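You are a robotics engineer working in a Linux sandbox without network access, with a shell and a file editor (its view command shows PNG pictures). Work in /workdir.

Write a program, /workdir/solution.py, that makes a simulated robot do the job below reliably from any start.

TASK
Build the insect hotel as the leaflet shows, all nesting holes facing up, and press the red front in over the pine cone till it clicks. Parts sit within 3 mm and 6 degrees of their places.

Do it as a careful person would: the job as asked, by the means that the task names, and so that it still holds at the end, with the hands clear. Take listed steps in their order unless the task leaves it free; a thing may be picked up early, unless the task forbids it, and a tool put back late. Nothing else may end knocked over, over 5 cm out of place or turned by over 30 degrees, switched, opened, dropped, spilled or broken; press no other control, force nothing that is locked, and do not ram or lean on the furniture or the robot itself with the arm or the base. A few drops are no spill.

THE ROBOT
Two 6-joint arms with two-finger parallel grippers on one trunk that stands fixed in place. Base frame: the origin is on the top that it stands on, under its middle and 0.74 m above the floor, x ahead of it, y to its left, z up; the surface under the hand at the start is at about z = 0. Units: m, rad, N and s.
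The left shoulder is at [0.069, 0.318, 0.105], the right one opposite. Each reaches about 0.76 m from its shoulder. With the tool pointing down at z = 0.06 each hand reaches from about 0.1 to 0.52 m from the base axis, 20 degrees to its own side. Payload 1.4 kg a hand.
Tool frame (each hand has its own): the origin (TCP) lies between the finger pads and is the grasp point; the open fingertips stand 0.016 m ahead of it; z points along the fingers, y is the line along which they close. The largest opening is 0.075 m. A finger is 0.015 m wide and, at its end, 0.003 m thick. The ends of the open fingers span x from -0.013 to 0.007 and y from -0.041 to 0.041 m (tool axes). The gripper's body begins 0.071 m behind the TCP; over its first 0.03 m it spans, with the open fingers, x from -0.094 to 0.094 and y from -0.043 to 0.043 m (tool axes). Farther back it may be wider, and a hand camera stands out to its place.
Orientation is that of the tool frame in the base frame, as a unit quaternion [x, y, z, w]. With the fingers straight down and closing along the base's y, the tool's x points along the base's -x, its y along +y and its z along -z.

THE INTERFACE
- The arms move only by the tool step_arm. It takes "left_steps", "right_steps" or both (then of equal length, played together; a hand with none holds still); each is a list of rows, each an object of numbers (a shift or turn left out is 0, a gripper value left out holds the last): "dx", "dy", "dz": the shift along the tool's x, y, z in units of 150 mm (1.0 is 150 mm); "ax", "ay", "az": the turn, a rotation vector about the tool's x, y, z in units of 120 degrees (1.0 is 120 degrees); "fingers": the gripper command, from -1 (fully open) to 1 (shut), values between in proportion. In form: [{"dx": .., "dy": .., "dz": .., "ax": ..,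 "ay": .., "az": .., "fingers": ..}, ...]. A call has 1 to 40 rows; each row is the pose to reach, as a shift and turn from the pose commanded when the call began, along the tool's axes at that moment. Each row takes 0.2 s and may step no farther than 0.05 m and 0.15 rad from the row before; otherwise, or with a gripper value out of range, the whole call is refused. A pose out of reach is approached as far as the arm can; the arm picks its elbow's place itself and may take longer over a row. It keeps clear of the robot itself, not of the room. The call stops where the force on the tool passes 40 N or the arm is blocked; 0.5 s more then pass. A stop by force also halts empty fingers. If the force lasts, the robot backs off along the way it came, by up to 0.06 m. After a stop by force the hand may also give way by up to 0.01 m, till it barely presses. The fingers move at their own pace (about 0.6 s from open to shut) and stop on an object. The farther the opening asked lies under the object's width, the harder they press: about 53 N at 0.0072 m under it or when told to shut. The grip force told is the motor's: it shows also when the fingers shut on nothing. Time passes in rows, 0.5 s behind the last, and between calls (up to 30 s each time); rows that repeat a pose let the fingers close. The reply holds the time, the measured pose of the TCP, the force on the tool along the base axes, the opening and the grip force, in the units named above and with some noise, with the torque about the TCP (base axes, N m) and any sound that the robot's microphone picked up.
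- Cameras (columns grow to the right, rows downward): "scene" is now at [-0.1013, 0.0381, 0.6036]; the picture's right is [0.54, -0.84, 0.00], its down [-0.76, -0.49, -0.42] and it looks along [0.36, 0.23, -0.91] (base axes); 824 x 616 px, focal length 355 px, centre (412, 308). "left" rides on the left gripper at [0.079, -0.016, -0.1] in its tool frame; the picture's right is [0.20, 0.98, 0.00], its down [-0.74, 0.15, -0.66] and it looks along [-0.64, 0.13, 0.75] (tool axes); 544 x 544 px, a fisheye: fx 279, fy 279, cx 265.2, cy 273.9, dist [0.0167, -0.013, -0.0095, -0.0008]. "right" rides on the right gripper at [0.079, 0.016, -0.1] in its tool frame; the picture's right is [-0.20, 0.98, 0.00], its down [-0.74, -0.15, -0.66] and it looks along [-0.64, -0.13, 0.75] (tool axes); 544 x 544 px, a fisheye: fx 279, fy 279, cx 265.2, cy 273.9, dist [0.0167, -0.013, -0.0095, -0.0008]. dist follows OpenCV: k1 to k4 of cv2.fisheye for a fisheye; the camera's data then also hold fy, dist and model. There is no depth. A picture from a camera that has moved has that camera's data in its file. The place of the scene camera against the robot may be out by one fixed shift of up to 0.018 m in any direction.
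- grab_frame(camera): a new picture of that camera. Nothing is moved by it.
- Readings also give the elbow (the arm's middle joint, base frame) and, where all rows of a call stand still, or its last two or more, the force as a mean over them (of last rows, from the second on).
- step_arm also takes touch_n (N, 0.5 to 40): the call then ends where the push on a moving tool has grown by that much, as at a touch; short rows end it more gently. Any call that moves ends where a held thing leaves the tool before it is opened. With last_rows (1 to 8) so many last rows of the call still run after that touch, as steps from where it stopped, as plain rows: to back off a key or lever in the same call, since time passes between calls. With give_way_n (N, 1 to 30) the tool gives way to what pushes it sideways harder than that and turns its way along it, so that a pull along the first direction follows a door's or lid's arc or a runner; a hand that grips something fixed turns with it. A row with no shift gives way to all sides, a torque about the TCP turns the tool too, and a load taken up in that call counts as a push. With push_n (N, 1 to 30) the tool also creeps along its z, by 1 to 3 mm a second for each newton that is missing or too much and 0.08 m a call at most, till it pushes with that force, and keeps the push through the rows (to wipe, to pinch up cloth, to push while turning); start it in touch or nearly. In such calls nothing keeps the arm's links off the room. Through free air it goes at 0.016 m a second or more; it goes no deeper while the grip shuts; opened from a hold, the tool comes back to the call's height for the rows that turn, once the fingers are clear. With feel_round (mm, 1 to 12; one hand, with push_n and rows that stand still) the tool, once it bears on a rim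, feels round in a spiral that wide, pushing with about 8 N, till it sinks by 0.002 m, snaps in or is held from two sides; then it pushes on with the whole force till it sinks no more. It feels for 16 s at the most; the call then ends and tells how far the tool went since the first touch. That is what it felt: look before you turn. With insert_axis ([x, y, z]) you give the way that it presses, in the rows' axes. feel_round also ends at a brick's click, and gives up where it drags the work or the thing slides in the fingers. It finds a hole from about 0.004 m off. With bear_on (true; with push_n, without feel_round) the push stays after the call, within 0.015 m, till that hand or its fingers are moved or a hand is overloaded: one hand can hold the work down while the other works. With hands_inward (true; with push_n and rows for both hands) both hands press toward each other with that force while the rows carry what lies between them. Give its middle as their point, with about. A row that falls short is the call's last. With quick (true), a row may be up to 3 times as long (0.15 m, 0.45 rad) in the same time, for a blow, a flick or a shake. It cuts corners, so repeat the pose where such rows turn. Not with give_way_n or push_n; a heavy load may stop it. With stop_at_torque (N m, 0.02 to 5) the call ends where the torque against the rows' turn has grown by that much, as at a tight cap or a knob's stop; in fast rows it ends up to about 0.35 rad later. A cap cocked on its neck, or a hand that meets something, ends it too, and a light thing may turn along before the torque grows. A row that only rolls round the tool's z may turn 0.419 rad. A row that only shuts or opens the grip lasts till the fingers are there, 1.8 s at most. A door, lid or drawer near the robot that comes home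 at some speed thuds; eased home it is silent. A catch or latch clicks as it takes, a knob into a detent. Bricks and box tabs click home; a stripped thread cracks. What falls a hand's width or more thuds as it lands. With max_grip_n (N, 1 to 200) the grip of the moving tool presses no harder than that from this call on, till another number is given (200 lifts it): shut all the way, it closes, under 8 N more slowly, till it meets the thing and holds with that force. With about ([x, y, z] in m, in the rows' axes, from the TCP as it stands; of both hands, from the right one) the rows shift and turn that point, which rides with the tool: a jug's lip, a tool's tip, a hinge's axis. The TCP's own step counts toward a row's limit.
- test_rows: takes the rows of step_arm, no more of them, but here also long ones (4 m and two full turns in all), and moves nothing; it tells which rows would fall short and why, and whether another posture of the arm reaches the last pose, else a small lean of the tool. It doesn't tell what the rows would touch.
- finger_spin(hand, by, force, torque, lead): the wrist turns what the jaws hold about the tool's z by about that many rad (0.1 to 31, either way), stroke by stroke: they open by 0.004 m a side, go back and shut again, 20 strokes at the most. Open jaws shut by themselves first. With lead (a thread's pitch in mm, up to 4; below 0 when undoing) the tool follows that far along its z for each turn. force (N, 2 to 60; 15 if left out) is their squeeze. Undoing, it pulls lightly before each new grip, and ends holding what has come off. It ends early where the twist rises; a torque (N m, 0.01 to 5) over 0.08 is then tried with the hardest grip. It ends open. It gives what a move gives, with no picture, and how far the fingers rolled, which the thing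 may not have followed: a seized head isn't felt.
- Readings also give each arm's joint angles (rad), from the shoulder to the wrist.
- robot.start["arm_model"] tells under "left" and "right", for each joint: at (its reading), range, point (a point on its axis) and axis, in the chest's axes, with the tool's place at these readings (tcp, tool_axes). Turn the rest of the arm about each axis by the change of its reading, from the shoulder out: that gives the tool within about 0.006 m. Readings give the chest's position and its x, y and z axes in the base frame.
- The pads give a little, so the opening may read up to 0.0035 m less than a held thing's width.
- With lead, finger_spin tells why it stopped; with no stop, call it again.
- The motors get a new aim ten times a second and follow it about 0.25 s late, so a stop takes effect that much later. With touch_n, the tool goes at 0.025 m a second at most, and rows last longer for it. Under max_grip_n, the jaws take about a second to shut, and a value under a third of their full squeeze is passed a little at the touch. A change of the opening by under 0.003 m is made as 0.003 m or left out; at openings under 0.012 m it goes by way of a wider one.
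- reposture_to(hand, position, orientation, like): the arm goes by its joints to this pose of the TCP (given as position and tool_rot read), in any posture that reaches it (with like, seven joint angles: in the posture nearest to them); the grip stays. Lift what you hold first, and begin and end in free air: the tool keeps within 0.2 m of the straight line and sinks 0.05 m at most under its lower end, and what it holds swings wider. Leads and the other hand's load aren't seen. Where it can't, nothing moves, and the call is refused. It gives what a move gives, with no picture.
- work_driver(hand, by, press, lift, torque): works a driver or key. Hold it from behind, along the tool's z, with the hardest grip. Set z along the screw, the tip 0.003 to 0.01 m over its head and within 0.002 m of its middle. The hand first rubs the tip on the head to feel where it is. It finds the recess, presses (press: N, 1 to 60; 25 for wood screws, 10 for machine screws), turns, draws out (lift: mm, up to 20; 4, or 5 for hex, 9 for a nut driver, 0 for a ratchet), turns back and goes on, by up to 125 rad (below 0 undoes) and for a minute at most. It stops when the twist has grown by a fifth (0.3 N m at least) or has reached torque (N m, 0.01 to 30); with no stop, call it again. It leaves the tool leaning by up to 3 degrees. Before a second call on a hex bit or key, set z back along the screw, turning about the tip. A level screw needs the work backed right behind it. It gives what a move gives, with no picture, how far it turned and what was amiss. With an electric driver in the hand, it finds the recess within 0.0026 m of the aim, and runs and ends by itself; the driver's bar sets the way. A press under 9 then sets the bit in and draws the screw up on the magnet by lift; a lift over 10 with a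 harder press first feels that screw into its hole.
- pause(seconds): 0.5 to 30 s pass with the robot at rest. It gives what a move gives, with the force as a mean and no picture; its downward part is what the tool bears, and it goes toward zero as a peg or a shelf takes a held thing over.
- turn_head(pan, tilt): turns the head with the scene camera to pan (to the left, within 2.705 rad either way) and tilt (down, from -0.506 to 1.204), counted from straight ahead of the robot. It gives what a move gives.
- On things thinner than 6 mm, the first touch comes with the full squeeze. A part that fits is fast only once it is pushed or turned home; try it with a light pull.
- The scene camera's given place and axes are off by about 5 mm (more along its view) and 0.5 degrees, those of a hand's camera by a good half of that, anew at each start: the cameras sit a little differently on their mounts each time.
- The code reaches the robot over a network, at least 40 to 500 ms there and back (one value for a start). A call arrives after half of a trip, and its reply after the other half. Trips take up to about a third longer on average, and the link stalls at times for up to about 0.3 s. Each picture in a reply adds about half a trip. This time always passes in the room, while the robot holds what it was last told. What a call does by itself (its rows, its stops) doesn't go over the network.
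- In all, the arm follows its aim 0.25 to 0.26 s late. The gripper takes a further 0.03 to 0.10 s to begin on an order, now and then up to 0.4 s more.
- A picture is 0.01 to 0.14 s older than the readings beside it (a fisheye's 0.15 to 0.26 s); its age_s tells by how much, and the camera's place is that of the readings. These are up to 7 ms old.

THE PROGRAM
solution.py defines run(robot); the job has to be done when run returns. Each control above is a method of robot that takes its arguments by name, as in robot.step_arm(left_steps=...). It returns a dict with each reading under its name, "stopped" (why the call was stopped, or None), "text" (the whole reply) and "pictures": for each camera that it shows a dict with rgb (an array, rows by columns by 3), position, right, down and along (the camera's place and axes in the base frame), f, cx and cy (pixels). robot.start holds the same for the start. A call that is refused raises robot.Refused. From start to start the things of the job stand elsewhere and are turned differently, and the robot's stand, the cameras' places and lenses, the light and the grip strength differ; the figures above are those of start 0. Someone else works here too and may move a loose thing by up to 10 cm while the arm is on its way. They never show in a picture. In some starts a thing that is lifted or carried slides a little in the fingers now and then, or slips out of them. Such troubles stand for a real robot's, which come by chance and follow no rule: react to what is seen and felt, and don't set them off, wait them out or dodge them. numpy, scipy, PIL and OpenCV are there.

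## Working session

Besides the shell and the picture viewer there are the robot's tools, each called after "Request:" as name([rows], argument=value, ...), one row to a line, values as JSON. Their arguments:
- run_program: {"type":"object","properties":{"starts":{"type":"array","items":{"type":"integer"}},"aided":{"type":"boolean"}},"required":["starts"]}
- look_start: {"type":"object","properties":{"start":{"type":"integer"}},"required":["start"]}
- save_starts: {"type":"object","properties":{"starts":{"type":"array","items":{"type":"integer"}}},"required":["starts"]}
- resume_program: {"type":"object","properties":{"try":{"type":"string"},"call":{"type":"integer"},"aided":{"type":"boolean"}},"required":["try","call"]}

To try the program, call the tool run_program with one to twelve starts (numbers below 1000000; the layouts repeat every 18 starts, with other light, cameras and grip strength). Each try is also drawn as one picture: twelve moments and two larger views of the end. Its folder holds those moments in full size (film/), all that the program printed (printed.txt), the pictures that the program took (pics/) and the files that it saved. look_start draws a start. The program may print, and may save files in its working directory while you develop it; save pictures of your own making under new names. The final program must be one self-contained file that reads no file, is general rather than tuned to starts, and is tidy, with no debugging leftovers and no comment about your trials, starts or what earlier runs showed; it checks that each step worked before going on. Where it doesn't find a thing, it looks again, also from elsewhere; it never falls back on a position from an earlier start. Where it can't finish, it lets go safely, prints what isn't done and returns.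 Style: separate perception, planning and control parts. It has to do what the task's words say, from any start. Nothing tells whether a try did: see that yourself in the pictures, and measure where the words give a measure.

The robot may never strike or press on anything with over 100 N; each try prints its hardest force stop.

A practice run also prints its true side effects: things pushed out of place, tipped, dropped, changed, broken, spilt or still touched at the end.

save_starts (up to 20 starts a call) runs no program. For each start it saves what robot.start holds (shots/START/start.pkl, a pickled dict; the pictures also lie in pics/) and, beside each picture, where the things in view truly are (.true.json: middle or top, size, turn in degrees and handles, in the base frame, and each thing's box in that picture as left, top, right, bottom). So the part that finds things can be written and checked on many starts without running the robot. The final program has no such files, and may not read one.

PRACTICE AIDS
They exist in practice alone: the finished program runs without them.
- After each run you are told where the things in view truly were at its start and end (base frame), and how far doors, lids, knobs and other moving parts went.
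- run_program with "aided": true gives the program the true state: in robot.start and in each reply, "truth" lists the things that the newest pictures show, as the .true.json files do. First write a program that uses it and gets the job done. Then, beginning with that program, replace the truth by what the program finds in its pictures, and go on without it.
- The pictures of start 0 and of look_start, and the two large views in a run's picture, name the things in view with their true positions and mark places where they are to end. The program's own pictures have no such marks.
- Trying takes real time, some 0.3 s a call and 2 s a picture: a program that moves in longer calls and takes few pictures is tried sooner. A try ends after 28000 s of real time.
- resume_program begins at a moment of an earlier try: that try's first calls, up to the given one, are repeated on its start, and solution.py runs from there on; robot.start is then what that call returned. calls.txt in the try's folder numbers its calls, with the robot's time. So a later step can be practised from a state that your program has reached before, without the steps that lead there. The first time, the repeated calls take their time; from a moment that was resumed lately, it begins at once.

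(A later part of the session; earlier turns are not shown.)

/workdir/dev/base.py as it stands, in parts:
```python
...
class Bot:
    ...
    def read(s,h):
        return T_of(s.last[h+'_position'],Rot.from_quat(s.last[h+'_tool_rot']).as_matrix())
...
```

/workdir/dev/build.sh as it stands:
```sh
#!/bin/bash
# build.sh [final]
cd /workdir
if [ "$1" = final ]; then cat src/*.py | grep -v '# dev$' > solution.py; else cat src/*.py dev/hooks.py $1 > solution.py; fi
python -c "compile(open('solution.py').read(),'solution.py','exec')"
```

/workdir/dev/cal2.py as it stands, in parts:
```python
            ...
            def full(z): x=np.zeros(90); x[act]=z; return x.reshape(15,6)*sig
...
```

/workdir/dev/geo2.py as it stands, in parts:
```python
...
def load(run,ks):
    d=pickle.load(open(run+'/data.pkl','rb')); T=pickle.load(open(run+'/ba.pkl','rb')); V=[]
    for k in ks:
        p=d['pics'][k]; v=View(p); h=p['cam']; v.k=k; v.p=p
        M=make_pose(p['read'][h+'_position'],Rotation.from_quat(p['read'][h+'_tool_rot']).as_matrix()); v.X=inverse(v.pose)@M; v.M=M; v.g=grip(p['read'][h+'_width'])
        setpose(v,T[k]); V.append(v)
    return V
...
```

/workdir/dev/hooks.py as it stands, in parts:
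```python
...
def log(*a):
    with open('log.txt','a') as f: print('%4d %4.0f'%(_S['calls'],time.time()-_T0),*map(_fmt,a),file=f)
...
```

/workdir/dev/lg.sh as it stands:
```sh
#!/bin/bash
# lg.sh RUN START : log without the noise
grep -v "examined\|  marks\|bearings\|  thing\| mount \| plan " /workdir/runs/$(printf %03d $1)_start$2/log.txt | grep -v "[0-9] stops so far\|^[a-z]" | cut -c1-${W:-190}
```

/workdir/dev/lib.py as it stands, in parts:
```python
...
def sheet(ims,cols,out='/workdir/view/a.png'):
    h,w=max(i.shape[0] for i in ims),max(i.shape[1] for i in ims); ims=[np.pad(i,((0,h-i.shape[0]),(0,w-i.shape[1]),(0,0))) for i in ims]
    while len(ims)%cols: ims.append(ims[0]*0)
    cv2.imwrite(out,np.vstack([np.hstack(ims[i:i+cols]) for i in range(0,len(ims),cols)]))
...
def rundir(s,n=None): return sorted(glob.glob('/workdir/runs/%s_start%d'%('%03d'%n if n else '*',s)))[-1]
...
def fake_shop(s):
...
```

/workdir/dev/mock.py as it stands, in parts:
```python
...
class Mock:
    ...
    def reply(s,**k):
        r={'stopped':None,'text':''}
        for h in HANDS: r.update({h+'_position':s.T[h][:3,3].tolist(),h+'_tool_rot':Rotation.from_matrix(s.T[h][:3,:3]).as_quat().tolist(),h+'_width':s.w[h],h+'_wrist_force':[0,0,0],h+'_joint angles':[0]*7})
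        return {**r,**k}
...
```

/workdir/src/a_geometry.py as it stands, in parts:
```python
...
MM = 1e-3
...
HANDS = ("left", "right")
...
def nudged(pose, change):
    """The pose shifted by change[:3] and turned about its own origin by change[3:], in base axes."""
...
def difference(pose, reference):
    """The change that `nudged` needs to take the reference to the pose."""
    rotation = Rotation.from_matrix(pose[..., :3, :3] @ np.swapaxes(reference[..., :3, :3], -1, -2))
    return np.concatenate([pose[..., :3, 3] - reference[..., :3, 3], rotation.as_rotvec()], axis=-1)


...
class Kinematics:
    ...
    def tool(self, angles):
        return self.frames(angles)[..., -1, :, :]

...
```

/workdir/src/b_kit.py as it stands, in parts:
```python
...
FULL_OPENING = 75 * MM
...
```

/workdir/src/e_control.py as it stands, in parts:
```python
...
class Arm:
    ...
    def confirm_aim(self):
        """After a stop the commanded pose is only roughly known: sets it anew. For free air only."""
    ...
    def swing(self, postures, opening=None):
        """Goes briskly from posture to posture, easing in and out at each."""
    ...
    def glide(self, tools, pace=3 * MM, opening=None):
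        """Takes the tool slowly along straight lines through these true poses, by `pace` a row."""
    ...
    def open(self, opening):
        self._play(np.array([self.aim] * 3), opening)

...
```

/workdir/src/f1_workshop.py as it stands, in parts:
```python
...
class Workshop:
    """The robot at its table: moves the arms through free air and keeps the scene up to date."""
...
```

View /workdir/view/a.png

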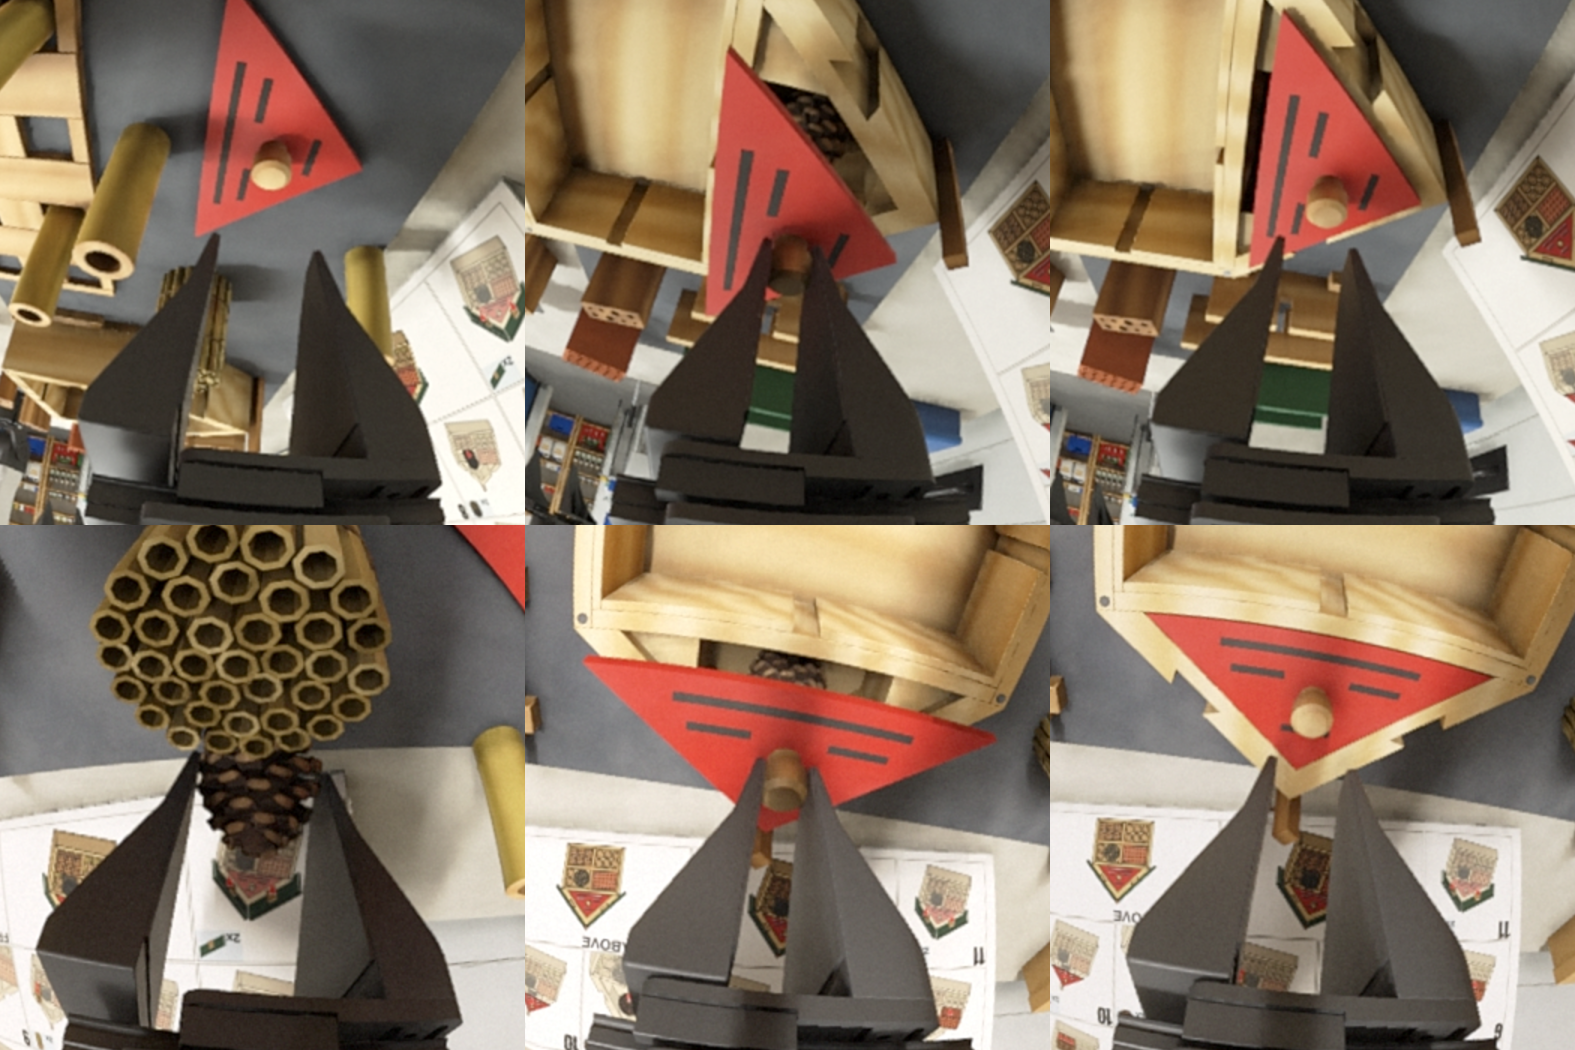

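```bash
cd /workdir && dev/lg.sh 13 14 | grep -v "  start\| hotel " | cut -c1-5,11-160 | head -75
```

```text
  60 survey 25 missing []
  60 LEG short divider right <412.0 -135.5 37.5 yaw-0.4 lean0.1,0.7> grasp <389.7 -135.1 55.3 yaw179.7 lean9.9,-0.8 DOWN> to None
  63 closely short divider <412.1 -135.3 37.0 yaw-0.1 lean-0.2,0.1> 0.754 1 [0.0 0.3 -0.5 10.2 -5.0 4.7] 25
  68 at grasp [1.2 0.7 4.5] TRUE-believed [0.32 -0.51 1.02] tilt 0 []
  69 shut 8.3 9.4 [1.0 0.2 4.9 2.5 -9.3 -6.4]
  71 in hand 0.786 78 [0.0 -0.1 -0.6 2.7 -15.6 3.6] 27
  72   ! right 15 stopped: stopped in row 5 (right hand): the held thing left the tool; the commanded pose is now the measured one stopped in row 5 (right 
  72 MISHAP the right arm was stopped on its way
  72 forget short divider <412.5 -135.4 61.5 yaw-0.4 lean-1.2,0.2>
  83 survey 4 missing []
  83 MISHAP no short divider can be reached
  83 MISHAP no short divider can be reached
  83 MISHAP no short divider can be reached
  83 MISHAP no short divider can be reached
  83 MISHAP no short divider can be reached
  83 GIVEN UP short divider no short divider can be reached
  83 LEG long divider right <412.4 -195.9 37.4 yaw-0.4 lean0.1,0.4> grasp <410.0 -195.8 55.1 yaw179.7 lean9.9,-0.5 DOWN> to None
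  85 closely long divider <412.6 -197.1 37.0 yaw-0.4 lean-0.0,0.3> 0.823 1 [0.29 -1.13 -0.38 1.03 -1.58 0.46] 32
  89 at grasp [0.37 0.70 1.24] TRUE-believed [-0.51 1.31 1.02] tilt 0 []
  90 shut 8.9 9.4 [0.6 0.7 0.3 -1.4 -3.6 0.4]
  92 in hand 0.926 132 [0.7 -0.0 -0.1 -7.4 -3.4 -1.5] 34
  94 in hand 0.66 132 [-0.1 -0.0 0.3 8.4 -5.7 -4.0] 35
  99   step [-0.3 6.9 46.9] [-0.0 6.9 48.0] [-2.34 -0.79 1.53]
 100   step [0.1 3.0 47.1] [-0.1 -5.1 48.0] [22.3 -4.7 0.8]
 101   step [-1.0 4.0 46.9] [-6.1 -6.0 48.0] [30.6 -11.1 4.4]
 102   step [2.1 -1.5 48.7] [5.9 -6.1 48.0] [17.6 7.9 -3.7]
 103   step [0.5 -0.1 47.7] [-0.1 -6.1 48.0] [17.2 1.5 -1.4]
 104   step [0.1 -0.7 49.6] [-0.1 -6.1 47.0] [25.4 -3.9 1.4]
 105   step [1.1 -0.3 47.7] [-0.1 -6.1 47.0] [24.4 -3.3 -31.0]
 106   step [0.8 -2.3 47.8] [-0.1 -6.1 47.0] [11.4 2.9 38.7]
 107   step [0.5 -1.2 44.4] [-0.1 -5.1 46.0] [15.4 -2.2 -2.5]
 108   reached [0.6 -1.1 35.0] [-0.1 -2.0 36.0] [-0.64 -0.68 -2.19] [0.6, 1.6, 0.1]
 109   reached [-0.05 -0.11 -0.24] [0.00 0.00 -2.00] [3.3 -2.4 -1.4] [0.6, 0.1, -0.2]
 112 SEATED long divider 0.862 [0.1 0.3 1.1 4.2 -3.8 -1.2] TRUE-believed [-0.51 0.76 0.00] tilt 0 [] 36
 112 LEG drilled block right <189.8 -120.7 34.1 yaw41.4 lean-0.3,0.2> grasp <191.2 -122.4 69.8 yaw-48.6 lean-6.3,7.3 DOWN> to None
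 114 closely drilled block <189.6 -119.4 34.1 yaw41.4 lean-0.3,-0.4> 0.837 0.967 [-0.3 1.4 0.0 9.7 0.0 1.0] 37
 117 at grasp [0.62 -0.10 2.57] TRUE-believed [-0.13 -1.52 -0.09] tilt 0 []
 118 shut 48.2 49 [0.01 0.60 2.23 0.58 -1.49 2.69]
 120 in hand 0.822 136 [0.3 -0.2 -0.0 -0.2 -9.1 0.6] 39
 122 in hand 0.686 136 [0.3 -0.0 -0.2 1.7 -5.9 -1.1] 40
 127   step [2.7 4.3 55.0] [2.9 4.9 56.0] [-5.2 -1.3 -1.4]
 128   step [3.3 3.0 48.9] [2.9 4.9 48.5] [-2.4 -4.0 -1.2]
 129   step [-2.1 2.5 49.4] [-7.1 5.1 48.5] [-2.8 -7.8 -1.3]
 130   step [-1.0 4.7 39.5] [-5.0 5.0 38.0] [0.1 -23.0 -5.2]
 131   reached [-0.5 0.0 38.4] [-2.2 -4.0 38.0] [11.2 -9.6 -3.2] [0.9, 3.0, 0.8]
 132   reached [0.29 0.13 1.16] [0.00 0.00 -1.80] [6.9 -5.3 -3.3] [-0.6, 1.6, 0.7]
 135 SEATED drilled block 0.767 [0.1 -2.0 2.0 -8.2 9.7 1.5] TRUE-believed [-0.02 0.26 -0.00] tilt 0 [] 41
 135 LEG drilled block right <295.1 -243.3 45.7 yaw92.5 lean0.2,-0.1> grasp <292.8 -243.4 81.4 yaw-177.5 lean9.8,0.5 DOWN> to None
 137 closely drilled block <295.8 -244.2 47.0 yaw92.8 lean-0.7,0.1> 0.907 1 [0.7 -0.9 1.3 -3.5 -15.9 5.2] 42
 140 at grasp [0.36 -0.56 1.45] TRUE-believed [-0.85 0.84 -1.00] tilt 0 []
 141 shut 48.2 49 [0.3 -0.3 0.1 -0.6 -4.7 -0.6]
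 143 in hand 0.881 136 [1.1 -0.0 0.2 -2.1 -7.5 3.8] 44
 145 in hand 0.665 135 [-0.3 -0.0 0.3 0.4 10.4 9.4] 45
 150   step [3.2 -1.6 57.6] [2.8 -5.1 56.0] [4.5 -3.8 -1.7]
 151   step [3.7 -1.2 51.8] [2.8 -5.1 48.5] [8.6 -5.2 -1.3]
 152   step [-1.5 -0.2 50.5] [-7.2 -5.0 48.5] [9.4 -16.4 -0.3]
 153   step [-0.8 -0.6 41.4] [-5.2 -5.0 38.0] [9.6 -25.7 -3.5]
 154   reached [-0.1 -0.9 40.5] [-2.2 -4.0 38.0] [8.5 -18.4 -3.1] [0.3, 0.3, -0.6]
 155   reached [0.5 0.4 4.8] [0.00 0.00 -0.28] [2.9 -4.0 -2.7] [0.0, 0.5, -0.3]
 158 SEATED drilled block 0.68 [0.6 0.3 0.4 -8.2 3.3 13.7] TRUE-believed [0.45 0.31 -0.00] tilt 0 [] 46
 158 LEG drilled block right <173.5 122.2 33.9 yaw133.7 lean0.0,-0.2> grasp <171.8 120.5 69.6 yaw-136.3 lean7.2,7.1 DOWN> to None
 160 closely drilled block <173.2 122.4 33.9 yaw133.6 lean-0.3,-0.3> 0.888 1 [-0.3 0.2 -0.0 1.8 -5.7 -2.5] 47
 164 at grasp [-0.41 -0.08 0.66] TRUE-believed [0.20 -0.23 0.09] tilt 0 []
 165 shut 48.2 49 [-0.6 -0.0 0.1 4.5 -1.4 -2.4]
 167 in hand 0.853 134 [-0.2 -0.5 -0.4 8.9 -10.9 2.6] 49
 169 in hand 0.584 131 [-0.1 0.0 0.4 -2.3 14.5 5.1] 50
 172   step [4.0 -1.5 55.7] [2.8 -5.1 56.0] [11.2 -5.2 -1.0]
 173   step [4.6 -1.1 48.5] [2.8 -5.1 48.5] [16.7 -8.0 -0.7]
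 174   step [-2.0 0.1 49.6] [-7.2 -5.0 48.5] [17.8 -13.8 2.1]
 175   step [-0.9 -0.2 40.1] [-5.2 -5.0 38.0] [22.5 -18.9 1.2]
 176   reached [-0.4 -0.5 39.9] [-2.2 -4.0 38.0] [22.8 -13.0 1.5] [-0.3, 0.0, -1.3]
 177   reached [-0.29 0.51 2.45] [0.00 0.00 0.52] [11.4 -4.8 4.6] [-0.3, -0.7, 0.5]
 180 SEATED drilled block 0.686 [0.5 -0.4 0.7 -14.2 3.4 3.0] TRUE-believed [0.14 0.15 -0.00] tilt 0 [] 51
 180 LEG nesting brick right <273.1 -344.5 45.9 yaw96.3 lean-0.1,0.6> grasp <268.2 -344.8 79.3 yaw-173.3 lean29.9,2.7 DOWN> to None
 182 closely nesting brick <274.0 -345.2 47.1 yaw95.8 lean-0.0,0.2> 0.855 1 [0.9 -0.7 1.2 6.6 0.5 -8.8] 52
```

```bash
cd /workdir && dev/lg.sh 13 3 | grep  "MISHAP\|SEATED\|forget\|closely\|at grasp\|!" | cut -c1-5,11-160; dev/lg.sh 13 14 | awk '$1>190' | grep  "MISHAP\|SEATED\|forget\|reached\|in hand\|!" | cut -c1-5,11-160
```

```text
  63 closely short divider <386.5 -155.0 36.4 yaw-0.1 lean-0.1,0.1> 0.695 1 [-0.4 -0.1 -1.1 -12.0 -2.2 4.7] 25
  67 at grasp [-0.51 0.01 0.27] TRUE-believed [0.01 -0.32 1.61] tilt 0 []
 103 SEATED short divider 0.813 [0.5 -1.3 -0.7 -58.6 -1.6 1.9] TRUE-believed [-0.33 -0.14 0.00] tilt 0 [] 30
 105 closely long divider <386.8 -215.3 37.0 yaw-0.3 lean-0.1,0.0> 0.795 1 [-0.4 0.6 -0.4 8.3 -1.3 -0.6] 31
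 110 at grasp [0.64 -0.12 2.36] TRUE-believed [-0.63 0.02 0.98] tilt 0 []
 148 SEATED long divider 0.983 [-0.1 0.0 0.3 -3.6 -1.5 -1.0] TRUE-believed [0.25 -1.33 0.00] tilt 0 [] 36
 150 closely bamboo tube <159.9 98.9 33.1 yaw11.5 lean-0.3,-0.4> 0.859 0.94 [-0.9 1.3 -1.1 0.4 -3.3 17.3] 37
 154 at grasp [-0.17 0.39 0.84] TRUE-believed [0.58 -1.33 0.94] tilt 0 []
 168 SEATED bamboo tube 0.816 [1.2 -1.6 -0.8 4.1 1.4 0.3] TRUE-believed [0.85 -2.30 -0.00] tilt 0 [] 41
 171 closely bamboo tube <327.2 238.6 46.1 yaw11.1 lean-0.1,-0.5> 0.907 0.94 [0.2 -0.4 -0.1 12.4 -5.5 4.2] 42
 174 at grasp [-0.99 -0.17 1.31] TRUE-believed [-0.11 0.36 -0.09] tilt 0 []
 187 SEATED bamboo tube 0.79 [0.6 0.2 -0.6 7.2 -3.2 -3.2] TRUE-believed [-1.47 0.72 -0.00] tilt 0 [] 46
 189 closely bamboo tube <293.4 179.0 45.6 yaw16.7 lean-0.2,0.1> 0.859 0.6 [0.5 -1.2 -0.3 -1.9 -3.6 -0.3] 47
 193 at grasp [-0.25 0.40 0.55] TRUE-believed [-0.64 1.07 0.38] tilt 0 []
 206 SEATED bamboo tube 0.763 [-0.9 1.5 0.5 -6.1 -12.0 -3.5] TRUE-believed [-0.92 1.27 -0.00] tilt 0 [] 51
 208 closely bamboo tube <181.8 3.0 33.8 yaw-7.8 lean-0.8,-0.1> 0.872 0.94 [1.3 -0.3 -0.4 6.7 -3.3 1.7] 52
 213 at grasp [0.53 -0.62 1.53] TRUE-believed [-1.73 0.50 0.17] tilt 0 []
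 227 SEATED bamboo tube 0.861 [0.4 1.0 -0.0 6.4 7.8 -0.1] TRUE-believed [-0.40 1.17 -0.00] tilt 0 [] 56
 229 closely bamboo tube <363.5 425.0 32.9 yaw14.8 lean-0.0,-0.3> 0.827 0.92 [0.8 1.4 -1.1 11.6 -2.0 -14.8] 57
 233 at grasp [0.17 -0.18 1.38] TRUE-believed [0.32 -0.20 1.06] tilt 0 []
 245 SEATED bamboo tube 0.748 [1.2 0.9 0.1 18.9 -17.9 3.6] TRUE-believed [1.01 1.20 -0.00] tilt 0 [] 61
 247 closely bamboo tube <158.9 364.3 33.7 yaw23.5 lean-0.5,-0.0> 0.81 0.86 [1.8 0.2 -1.6 -4.7 -14.3 -14.4] 62
 250 at grasp [-0.03 0.49 1.72] TRUE-believed [-1.33 0.33 0.31] tilt 0 []
 262 SEATED bamboo tube 0.818 [-0.2 0.7 -0.9 -5.7 -1.1 0.6] TRUE-believed [-0.65 1.61 -0.00] tilt 0 [] 66
 191 in hand 0.637 257 [0.02 -0.11 -0.08 2.00 -3.08 -1.31] 55
 198   reached [-4.2 6.3 52.0] [-5.1 5.1 38.0] [15.7 -11.9 -6.4] [0.0, -1.1, 1.2]
 201 in hand 0.657 257 [0.00 0.04 0.01 -0.87 1.46 -0.99] 56
 208   reached [-8.2 9.0 52.6] [-5.1 5.0 38.0] [25.8 -6.8 2.6] [-0.3, -0.1, 1.1]
 211 in hand 0.649 257 [0.05 0.02 -0.06 -0.79 -0.51 0.45] 57
 218   reached [-6.1 6.2 52.1] [-5.0 5.1 38.0] [13.6 -20.0 -0.4] [-0.3, 1.1, -0.1]
 219 MISHAP the nesting brick doesn't go in
 221 in hand 0.755 257 [-0.09 0.04 0.16 -0.33 1.76 2.18] 58
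 232 in hand 0.766 257 [0.3 -0.2 0.1 -5.8 2.8 -1.1] 61
 234 in hand 0.659 257 [0.04 -0.08 -0.12 1.23 -2.12 -2.23] 62
 241   reached [-6.9 7.1 52.1] [-5.1 5.1 38.0] [16.1 -5.0 -0.8] [0.1, 0.6, 0.2]
 244 in hand 0.68 257 [-0.02 0.02 0.00 -0.51 -1.64 0.35] 63
 251   reached [-7.0 7.2 52.1] [-5.1 5.1 38.0] [15.1 -14.1 -0.9] [-0.5, 0.1, 0.6]
 254 in hand 0.675 257 [0.01 0.03 -0.03 -0.55 -0.23 -0.68] 64
 261   reached [-2.0 2.2 50.3] [-5.1 5.1 38.0] [3.2 -30.0 -2.1] [-0.6, -1.4, -0.6]
 262 MISHAP the nesting brick doesn't go in
 264 in hand 0.77 257 [-0.06 0.04 0.14 -0.49 2.49 3.16] 65
 275 in hand 0.753 260 [0.3 -0.2 -0.3 -0.4 2.7 3.4] 68
 277 in hand 0.699 260 [0.05 -0.10 0.00 1.57 0.41 -0.29] 69
 284   reached [-7.8 8.3 52.6] [-5.0 5.1 38.0] [27.7 -12.6 1.9] [-0.2, -0.1, -0.9]
 287 in hand 0.707 260 [-0.01 -0.00 -0.00 -0.05 -0.42 0.28] 70
 294   reached [-7.8 8.2 52.3] [-5.1 5.1 38.0] [21.1 -6.2 2.2] [0.6, 0.7, 0.0]
 297 in hand 0.688 260 [-0.00 0.01 0.01 -0.39 -0.21 -0.15] 71
 304   reached [-1.1 1.1 39.2] [-5.1 5.1 38.0] [-19.0 -21.1 -2.9] [0.1, -0.6, -3.7]
 305   reached [0.6 0.2 12.5] [0.0 0.0 12.3] [-8.5 -10.7 -1.5] [1.0, 1.3, -2.6]
 308 SEATED nesting brick 0.733 [0.6 1.2 -0.6 -3.0 6.5 -3.4] TRUE-believed [0.01 0.93 -0.00] tilt 0 [] 72
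 318 in hand 0.551 103 [0.32 0.60 0.43 -0.91 0.30 -2.56] 75
 320 in hand 0.486 105 [0.5 -0.1 -0.3 16.9 10.9 -1.0] 76
 327   reached [0.6 3.6 38.7] [-0.0 3.9 38.0] [3.4 -8.8 -1.2] [-0.2, 0.5, 0.0]
 328   reached [0.1 0.5 3.6] [0.00 0.00 -2.00] [0.8 -5.2 -3.5] [0.3, -0.1, 0.8]
 331 SEATED reed bundle 0.535 [-0.4 2.3 0.4 21.8 8.0 -5.5] TRUE-believed [1.33 1.03 -0.00] tilt 0 [] 77
 345 in hand 0.85 70 [0.8 -0.1 0.3 -8.0 -4.9 1.1] 82
 347 in hand 0.857 72 [0.2 0.2 0.0 -0.6 4.7 -0.8] 83
 354   reached [1.5 0.5 39.0] [-4.1 -4.1 38.0] [24.8 -14.7 -1.5] [1.1, 0.7, 0.2]
 355   reached [-0.3 0.8 4.4] [0.00 0.00 1.64] [17.9 -2.7 1.7] [0.0, -0.3, -0.8]
 358 SEATED bamboo tube 0.92 [0.3 -0.5 0.6 -7.0 -0.9 0.9] TRUE-believed [-0.84 0.50 -0.00] tilt 0 [] 84
 368 in hand 0.839 75 [-1.1 0.5 1.6 -3.6 8.0 2.9] 87
 370 in hand 0.837 75 [-0.43 0.08 0.64 1.83 -0.33 -0.18] 88
 377   reached [1.0 -1.9 40.6] [-0.2 -4.1 38.0] [-3.7 -14.8 4.3] [0.0, 1.3, -1.3]
 378   reached [1.0 -0.0 13.0] [0.0 0.0 11.9] [-3.7 -13.0 4.8] [-0.2, -0.6, 1.0]
 381 SEATED bamboo tube 0.629 [-0.2 -0.3 -1.2 -12.3 -1.6 0.1] TRUE-believed [-1.26 1.21 -0.00] tilt 0 [] 89
```

```bash
cd /workdir
grep "thing short" runs/013_start14/log.txt
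cat > dev/x2.py <<'E'
def _run(robot):
    shop=Workshop(robot); rng=np.random.default_rng(1); out=[]
    for arm in shop.arms:
        arm.swing([arm.aim - [0, 0.3, 0, 0, 0, 0], arm.rest], FULL_OPENING); arm.confirm_aim()
    for arm in shop.arms:
        sg=np.sign(arm.rest[0]); play=arm._play
        def rec(postures,*a,**k):
            a0,q0=arm.aim,arm.angles; r=play(postures,*a,**k); out.append((arm.hand,tag,a0,q0,np.array(postures),arm.angles,arm.reply[arm.hand+'_wrist_force'])); return r
        arm._play=rec
        for q in ([.5*sg,.45,-.15,0,.1,.5],[.5*sg,0,.25,-.15,-.1,-1.]):
            tag='swing'; q=np.array(q)-[0,.25,0,-.1,0,0]; arm.swing([q]); T=arm.model.tool(q); log(T); p=np.zeros(6)
            for i in range(26):
                d=rng.normal(size=6)*[.006,.006,.006,.02,.02,.02]*(rng.random(6)<[.6,.6,.6,.25,.25,.25]); p=.8*p+d
                tag=[1.2,2.5,5][i%3]; arm.glide([nudged(T,p)],tag*MM)
        tag='swing'; arm.swing([arm.rest])
    pickle.dump(out,open('servo.pkl','wb'))
E
dev/build.sh dev/x2.py; python dev/mock.py 3 dev/x2.py | cut -c1-60; cat /tmp/mock/m_start3/log.txt | head
```

```text
  60  156   thing short divider <412.0 -135.5 37.5 yaw-0.4 lean0.1,0.7> True
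  83  213   thing short divider <412.2 -157.6 30.6 yaw-179.2 lean-0.8,88.8 LYING> True
   7    0 <273.7 421.8 178.3 yaw-180.0 lean-4.7,-9.1 DOWN>
   7    0 Traceback (most recent call last):
  File "/workdir/dev/hooks.py", line 28, in run
    try: _run(_Rec(robot))
         ~~~~^^^^^^^^^^^^^
  File "/workdir/dev/x2.py", line 14, in _run
    tag=[1.2,2.5,5][i%3]; arm.glide([nudged(T,p)],tag*MM)
                          ~~~~~~~~~^^^^^^^^^^^^^^^^^^^^^^
  File "/workdir/src/e_control.py", line 96, in glide
    raise Mishap("a pose is out of reach")Traceback (most recent call last):
  File "/workdir/dev/mock.py", line 81, in <module>
    G['run'](robot); bad=[]
    ~~~~~~~~^^^^^^^
  File "/workdir/dev/hooks.py", line 28, in run
    try: _run(_Rec(robot))
         ~~~~^^^^^^^^^^^^^
  File "/workdir/dev/x2.py", line 14, in _run
    tag=[1.2,2.5,5][i%3]; arm.glide([nudged(T,p)],tag*MM)
                          ~~~~~~~~~^^^^^^^^^^^^^^^^^^^^^^
  File "/workdir/src/e_control.py", line 96, in glide
    raise Mishap("a pose is out of reach")
Mishap: a pose is out of reach
```

```bash
cd /workdir && sed -i 's/for q in (\[.*\]):/for q in ([.5*sg,.25,-.45,-.15,.1,.5],[.5*sg,-.2,.1,-.15,-.1,-1.]):/; s/q=np.array(q)-\[0,.25,0,-.1,0,0\]/q=np.array(q)/' dev/x2.py && dev/build.sh dev/x2.py; python dev/mock.py 3 dev/x2.py | cut -c1-60; cat /tmp/mock/m_start3/log.txt | head; python -c "
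exec(open('/workdir/dev/lib.py').read()); print(fake_shop(3).arms[0].kinematics.limits)"
```

```text
mock 3 calls 116 cpu 2 bad [(0, 196), (1, 249), (2, 108), (3
   7    0 <373.9 476.6 228.1 yaw178.1 lean20.3,4.4 DOWN>
  34    0 <282.5 398.6 206.4 yaw-92.3 lean9.7,11.9 DOWN>
  62    1 <378.1 -468.7 228.1 yaw120.8 lean14.6,-14.5 DOWN>
  89    1 <263.1 -433.9 206.4 yaw-149.6 lean15.3,-1.7 DOWN>
 116    1 end cpu 2.8 MB 136
[[-3.02 -1.54 -1.54 -3.11 -1.54 -2.06]
 [ 2.58  2.06  1.48 -0.03  1.54  2.06]]
```

Request:
run_program(starts=[17,13,14], aided=true)

```text
start 17: the program ran to its end; ended at 224 s after 116 calls; force stops 0; side effects: none; picture: runs/014_start17/film.png
truly, at the start (base frame, m): short divider middle [0.4, -0.145, 0.038], turned 0.0 degrees; long divider middle [0.4, -0.205, 0.038], turned 0.0 degrees; bamboo tube middle [0.217, 0.414, 0.046], turned 28.0 degrees; bamboo tube middle [0.149, 0.038, 0.034], turned -76.0 degrees; bamboo tube middle [0.152, 0.304, 0.034], turned 122.0 degrees; bamboo tube middle [0.305, 0.37, 0.046], turned 110.0 degrees; bamboo tube middle [0.353, 0.309, 0.046], turned -16.0 degrees; bamboo tube middle [0.305, 0.25, 0.046], turned -150.0 degrees; bamboo tube middle [0.48, 0.252, 0.046], turned -99.0 degrees; drilled block middle [0.151, -0.212, 0.034], turned 22.0 degrees; drilled block middle [0.157, -0.066, 0.034], turned 158.0 degrees; drilled block middle [0.282, -0.147, 0.046], turned 96.0 degrees; nesting brick middle [0.227, -0.304, 0.046], turned -22.0 degrees; reed bundle middle [0.385, 0.19, 0.046], turned -90.0 degrees; pine cone middle [0.465, 0.168, 0.033], turned -97.0 degrees; roof board middle [0.4, -0.274, 0.052], turned 0.0 degrees
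truly, at the end (base frame, m): short divider middle [0.4, -0.145, 0.038], turned 0.0 degrees; long divider middle [0.4, -0.205, 0.038], turned 0.0 degrees; bamboo tube middle [0.217, 0.414, 0.046], turned 28.0 degrees; bamboo tube middle [0.148, 0.375, 0.034], turned 70.0 degrees; bamboo tube middle [0.149, 0.038, 0.034], turned -76.0 degrees; bamboo tube middle [0.152, 0.304, 0.034], turned 122.0 degrees; bamboo tube middle [0.305, 0.37, 0.046], turned 110.0 degrees; bamboo tube middle [0.353, 0.309, 0.046], turned -16.0 degrees; bamboo tube middle [0.305, 0.25, 0.046], turned -150.0 degrees; bamboo tube middle [0.48, 0.252, 0.046], turned -99.0 degrees; drilled block middle [0.151, -0.212, 0.034], turned 22.0 degrees; drilled block middle [0.157, -0.066, 0.034], turned 158.0 degrees; drilled block middle [0.282, -0.147, 0.046], turned 96.0 degrees; nesting brick middle [0.227, -0.304, 0.046], turned -22.0 degrees; reed bundle middle [0.385, 0.19, 0.046], turned -90.0 degrees; pine cone middle [0.465, 0.168, 0.033], turned -97.0 degrees

start 13: the program ran to its end; ended at 197 s after 116 calls; force stops 0; side effects: none; picture: runs/014_start13/film.png
truly, at the start (base frame, m): short divider middle [0.4, 0.055, 0.038], turned 0.0 degrees; long divider middle [0.4, -0.005, 0.038], turned 0.0 degrees; bamboo tube middle [0.168, 0.614, 0.034], turned 31.0 degrees; bamboo tube middle [0.177, 0.527, 0.034], turned 51.0 degrees; bamboo tube middle [0.173, 0.425, 0.034], turned 93.0 degrees; bamboo tube middle [0.187, 0.182, 0.034], turned 163.0 degrees; bamboo tube middle [0.35, 0.52, 0.046], turned -119.0 degrees; bamboo tube middle [0.486, 0.493, 0.046], turned -33.0 degrees; bamboo tube middle [0.305, 0.45, 0.046], turned -150.0 degrees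; bamboo tube middle [0.305, 0.39, 0.046], turned -100.0 degrees; drilled block middle [0.156, -0.055, 0.034], turned -44.0 degrees; drilled block middle [0.181, 0.031, 0.034], turned 52.0 degrees; drilled block middle [0.247, 0.051, 0.046], turned -134.0 degrees; nesting brick middle [0.272, -0.168, 0.046], turned -167.0 degrees; reed bundle middle [0.389, 0.406, 0.046], turned -154.0 degrees; pine cone middle [0.458, 0.395, 0.033], turned -90.0 degrees
truly, at the end (base frame, m): short divider middle [0.4, 0.055, 0.038], turned 0.0 degrees; long divider middle [0.4, -0.005, 0.038], turned 0.0 degrees; bamboo tube middle [0.168, 0.614, 0.034], turned 31.0 degrees; bamboo tube middle [0.177, 0.527, 0.034], turned 51.0 degrees; bamboo tube middle [0.173, 0.425, 0.034], turned 93.0 degrees; bamboo tube middle [0.187, 0.182, 0.034], turned 163.0 degrees; bamboo tube middle [0.35, 0.52, 0.046], turned -119.0 degrees; bamboo tube middle [0.486, 0.493, 0.046], turned -33.0 degrees; bamboo tube middle [0.305, 0.45, 0.046], turned -150.0 degrees; bamboo tube middle [0.305, 0.39, 0.046], turned -100.0 degrees; drilled block middle [0.156, -0.055, 0.034], turned -44.0 degrees; drilled block middle [0.181, 0.031, 0.034], turned 52.0 degrees; drilled block middle [0.247, 0.051, 0.046], turned -134.0 degrees; nesting brick middle [0.272, -0.168, 0.046], turned -167.0 degrees; reed bundle middle [0.389, 0.406, 0.046], turned -154.0 degrees; pine cone middle [0.458, 0.395, 0.033], turned -90.0 degrees

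start 14: the program ran to its end; ended at 208 s after 116 calls; force stops 0; side effects: none; picture: runs/014_start14/film.png
truly, at the start (base frame, m): short divider middle [0.4, -0.145, 0.038], turned 0.0 degrees; long divider middle [0.4, -0.205, 0.038], turned 0.0 degrees; bamboo tube middle [0.168, 0.341, 0.034], turned -52.0 degrees; bamboo tube middle [0.217, 0.408, 0.046], turned 146.0 degrees; bamboo tube middle [0.179, 0.031, 0.034], turned -179.0 degrees; bamboo tube middle [0.186, 0.189, 0.034], turned -173.0 degrees; bamboo tube middle [0.305, 0.37, 0.046], turned 110.0 degrees; bamboo tube middle [0.292, 0.459, 0.012], turned 2.0 degrees; bamboo tube middle [0.354, 0.271, 0.046], turned 11.0 degrees; bamboo tube middle [0.305, 0.19, 0.046], turned -100.0 degrees; drilled block middle [0.283, -0.253, 0.046], turned -176.0 degrees; drilled block middle [0.16, 0.112, 0.034], turned -136.0 degrees; drilled block middle [0.177, -0.131, 0.034], turned -48.0 degrees; nesting brick middle [0.261, -0.354, 0.046], turned -174.0 degrees; reed bundle middle [0.385, 0.19, 0.046], turned -90.0 degrees; pine cone middle [0.448, 0.189, 0.033], turned 158.0 degrees
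truly, at the end (base frame, m): short divider middle [0.4, -0.145, 0.038], turned 0.0 degrees; long divider middle [0.4, -0.205, 0.038], turned 0.0 degrees; bamboo tube middle [0.168, 0.341, 0.034], turned -52.0 degrees; bamboo tube middle [0.217, 0.408, 0.046], turned 146.0 degrees; bamboo tube middle [0.179, 0.031, 0.034], turned -179.0 degrees; bamboo tube middle [0.186, 0.189, 0.034], turned -173.0 degrees; bamboo tube middle [0.305, 0.37, 0.046], turned 110.0 degrees; bamboo tube middle [0.292, 0.459, 0.012], turned 2.0 degrees; bamboo tube middle [0.354, 0.271, 0.046], turned 11.0 degrees; bamboo tube middle [0.305, 0.19, 0.046], turned -100.0 degrees; drilled block middle [0.283, -0.253, 0.046], turned -176.0 degrees; drilled block middle [0.16, 0.112, 0.034], turned -136.0 degrees; drilled block middle [0.177, -0.131, 0.034], turned -48.0 degrees; nesting brick middle [0.261, -0.354, 0.046], turned -174.0 degrees; reed bundle middle [0.385, 0.19, 0.046], turned -90.0 degrees; pine cone middle [0.448, 0.189, 0.033], turned 158.0 degrees
```

```bash
cd /workdir && python -c "import matplotlib; print(matplotlib.__version__)"; cat > dev/t.py <<'E'
exec(open('/workdir/dev/lib.py').read())
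ims=[]
for s in (17,13,14):
  D=pickle.load(open(rundir(s,14)+'/servo.pkl','rb'))
  for h in HANDS:
    R=[d for d in D if d[0]==h and d[1]!='swing']
    for j in range(6):
        im=np.full((170,240,3),255,np.uint8); cv2.line(im,(0,85),(240,85),(0,0,0)); cv2.line(im,(120,0),(120,170),(0,0,0)); cv2.rectangle(im,(0,0),(239,169),(150,)*3)
        for y in (-10,10): cv2.line(im,(0,85+5*y),(240,85+5*y),(220,)*3)
        for n,(_,tag,a0,q0,P,q,F) in enumerate(R):
            x=(P[-1,j]-q0[j])*1e3; y=(P[-1,j]-q[j])*1e3
            cv2.circle(im,(int(120+np.clip(x*2,-118,118)),int(85-y*5)),3,{1.2:(255,0,0),2.5:(0,160,0),5:(0,0,255)}[tag],-1 if n<26 else 1)
        ims.append(im)
sheet(ims,6)
E
python dev/t.py
```

```text
Traceback (most recent call last):
  File "<string>", line 1, in <module>
    import matplotlib; print(matplotlib.__version__)
    ^^^^^^^^^^^^^^^^^
ModuleNotFoundError: No module named 'matplotlib'
```

View /workdir/view/a.png

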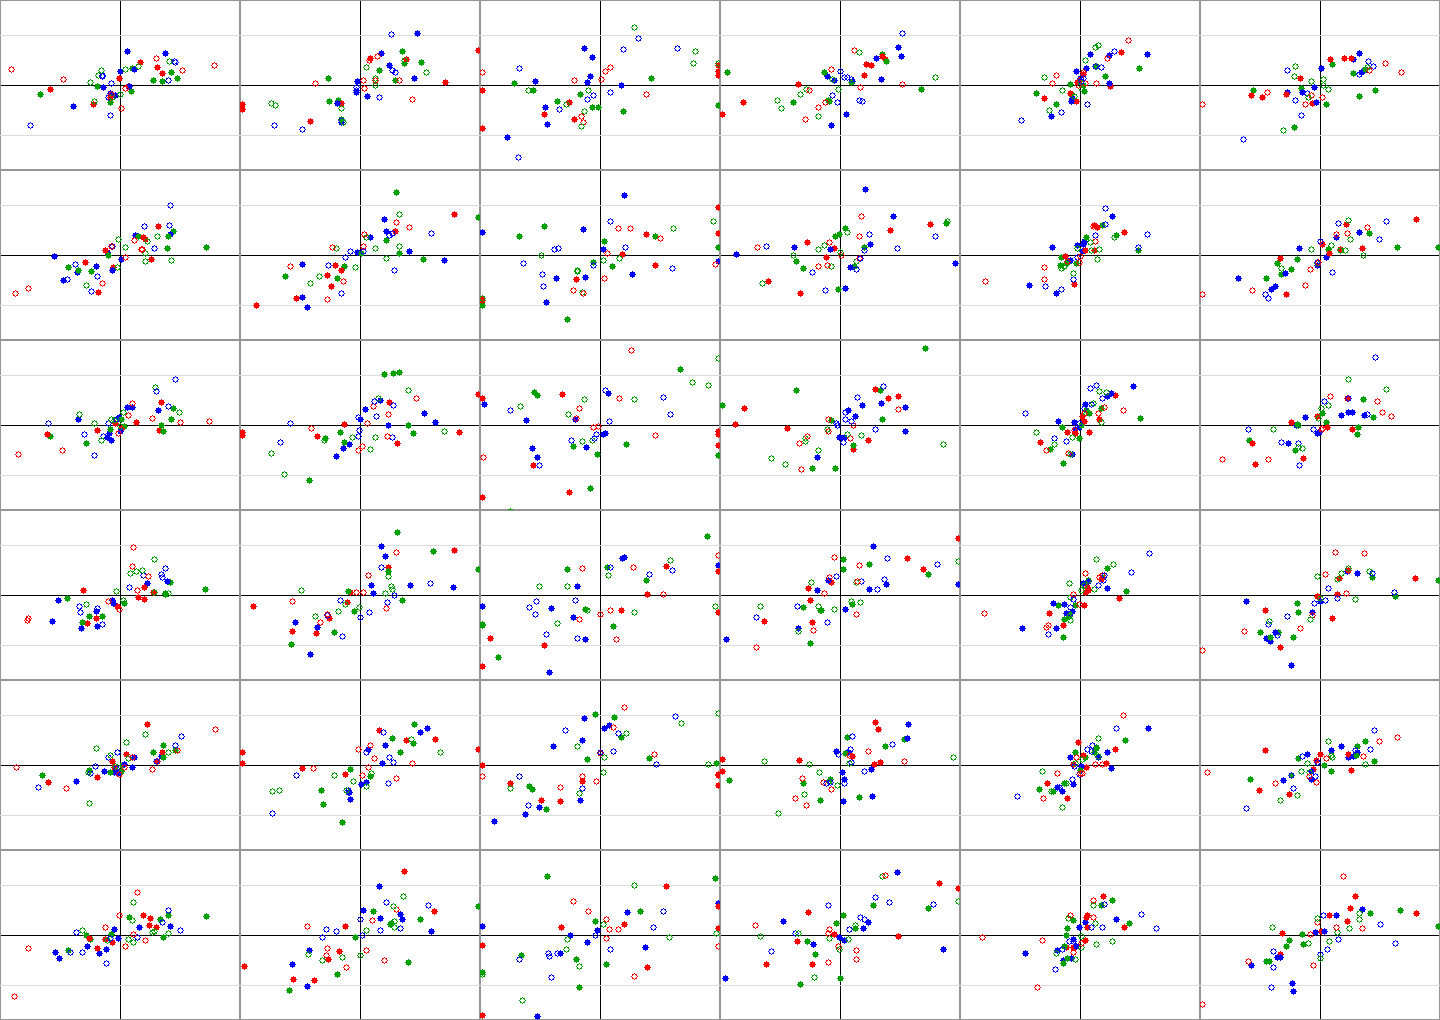

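```bash
cd /workdir && cat > dev/t.py <<'E'
exec(open('/workdir/dev/lib.py').read())
shop=fake_shop(3)
for s in (17,13,14):
  D=pickle.load(open(rundir(s,14)+'/servo.pkl','rb'))
  for arm in shop.arms:
    K=arm.kinematics; R=[d for d in D if d[0]==arm.hand and d[1]!='swing']
    A=np.array([d[4][-1] for d in R]); Q=np.array([d[5] for d in R]); Q0=np.array([d[3] for d in R]); A0=np.array([d[2] for d in R]); tag=np.array([d[1] for d in R])
    E=A-Q; X=np.tanh((A-Q0)/.012); f=(X*E).sum(0)/(X*X).sum(0); res=E-X*f
    c0=difference(K.tool(Q),K.tool(A)); c1=difference(K.tool(Q),K.tool(A-X*f))
    print(s,arm.hand,'f',f*1e3,'res',res.std(0)*1e3,'\n    cart',c0.std(0)*1e3,'->',c1.std(0)*1e3, 'auto',np.array([np.corrcoef(res[1:,j],res[:-1,j])[0,1] for j in range(6)]))
print(np.corrcoef(res.T))
for i in range(26,44): print(tag[i],(A-A0)[i,:4]*1e3,E[i,:4]*1e3,c0[i,:3]*1e3,R[i][6])
E
python dev/t.py
```

```text
17 left f [2.72 4.66 3.82 3.5  4.7  3.3 ] res [2.58 2.95 4.35 3.2  2.53 2.93] 
    cart [0.83 0.71 1.01 3.13 3.37 2.76] -> [0.54 0.64 0.68 2.31 2.31 2.22] auto [0.33 0.2  0.18 0.21 0.15 0.1 ]
17 right f [3.87 4.87 3.56 3.88 5.   4.54] res [2.44 3.27 4.52 5.61 2.35 2.39] 
    cart [1.12 0.89 1.05 4.14 5.91 2.97] -> [0.98 0.85 0.72 2.86 4.86 2.26] auto [ 0.11  0.19  0.17  0.28 -0.12  0.16]
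13 left f [2.74 3.44 3.05 2.99 5.12 4.1 ] res [2.3  3.64 6.23 4.2  2.49 2.99] 
    cart [0.7  0.6  1.25 3.38 3.27 3.05] -> [0.58 0.54 0.96 2.58 2.54 2.22] auto [-0.07  0.08  0.27  0.21 -0.04  0.07]
13 right f [3.66 4.93 4.72 4.56 5.44 5.77] res [2.43 3.45 5.31 3.69 2.16 2.91] 
    cart [0.76 0.79 0.89 3.3  3.39 3.28] -> [0.51 0.66 0.73 1.77 2.47 2.45] auto [ 0.26  0.08  0.21  0.24  0.03 -0.08]
14 left f [3.01 3.95 4.11 3.28 5.17 3.27] res [2.09 3.37 4.97 3.53 2.31 2.28] 
    cart [0.76 0.66 0.88 3.5  3.11 2.43] -> [0.57 0.48 0.61 2.47 2.23 1.85] auto [0.31 0.06 0.18 0.03 0.06 0.23]
14 right f [2.77 4.57 3.58 4.16 4.39 4.63] res [2.57 3.68 5.45 4.26 2.82 3.4 ] 
    cart [0.66 0.6  1.02 3.33 4.25 3.33] -> [0.46 0.61 0.73 2.61 2.92 2.1 ] auto [ 0.04  0.16  0.29  0.17 -0.15 -0.06]
[[ 1.   -0.4   0.38 -0.35  0.72  0.82]
 [-0.4   1.   -0.83  0.75 -0.15 -0.35]
 [ 0.38 -0.83  1.   -0.88  0.11  0.25]
 [-0.35  0.75 -0.88  1.   -0.13 -0.2 ]
 [ 0.72 -0.15  0.11 -0.13  1.    0.65]
 [ 0.82 -0.35  0.25 -0.2   0.65  1.  ]]
1.2 [ 9.63 -5.43  2.06 -4.03] [-0.52  0.74 -2.91  5.92] [ 0.92  0.   -0.46] [1.2, 0.2, 0.2]
2.5 [  7.17  20.94 -35.79  15.55] [ -1.59   7.73 -13.08  11.65] [-0.04  0.   -1.36] [-1.0, 0.8, -2.0]
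5.0 [-51.02 -33.95  30.2   11.06] [-12.25   1.73  -8.37  11.83] [ 1.66  0.69 -1.35] [1.1, 0.1, 1.3]
1.2 [ -6.38  18.57 -32.05  12.9 ] [-3.51  1.3  -4.99  6.49] [ 0.73  0.07 -0.79] [-0.1, 0.1, -0.3]
2.5 [ 19.99  15.7   -5.12 -11.73] [ 0.44  1.55 -6.29 -0.64] [-1.17  0.45 -1.38] [-0.6, 0.8, -1.1]
5.0 [-46.18  16.72  11.28  -0.2 ] [-2.62  5.03  1.14 -2.38] [-0.54  1.16  1.35] [-0.2, 0.5, -0.5]
1.2 [-4.34 -3.92 -3.42 14.73] [-5.71 -0.05 -0.18  3.05] [0.55 0.19 0.07] [0.0, -0.1, 0.6]
2.5 [ 30.02 -25.55  58.66 -42.8 ] [ 0.36 -3.87  0.32 -0.2 ] [ 0.17 -0.64 -0.74] [0.2, -0.1, 0.2]
5.0 [ 8.18 -2.68  2.84 -5.3 ] [ 8.53 -6.55  3.16 -5.5 ] [-0.46 -1.05 -0.8 ] [-0.4, -0.7, 0.4]
1.2 [ 21.67 -10.41 -28.21  10.36] [ 0.85  1.02 -4.31  1.19] [-0.47  0.32 -0.96] [-0.2, 0.0, -0.9]
2.5 [ -7.1   -9.71 -12.37   2.97] [-1.15 -4.48 -2.99 -0.93] [-0.37 -0.14 -1.82] [0.0, -0.3, -0.7]
5.0 [ -6.32  16.73 -10.32   9.29] [ 1.53 -5.13  6.8  -4.96] [ 0.03 -0.65  0.54] [0.0, -0.3, -0.7]
1.2 [ 22.68 -13.69  19.74 -17.39] [ 4.82 -0.45  1.59  0.37] [ 0.11 -0.72  0.31] [0.0, -0.8, 0.2]
2.5 [ 1.57  3.84  0.2  -0.58] [ 2.82  0.96  2.05 -2.89] [-0.51 -0.16  0.65] [-1.7, -0.3, -1.6]
5.0 [  9.87 -17.26  58.8  -39.13] [-1.12 -2.72 -2.21  1.83] [ 0.77  0.54 -1.21] [1.0, -0.3, 1.1]
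1.2 [-23.47  16.02 -18.99   8.58] [-3.49  6.49 -3.72  3.54] [-0.1   0.94  0.53] [0.1, -0.4, 0.1]
2.5 [ 20.87  10.93 -12.69   4.37] [ 0.61  2.68 -0.89  1.92] [-0.13 -0.35  0.46] [0.3, 0.8, -0.4]
5.0 [-1.05  0.44 -4.82  6.27] [ 3.98 -3.03  4.66 -3.08] [ 0.1  -0.5   0.43] [-0.3, 0.8, 0.3]
```

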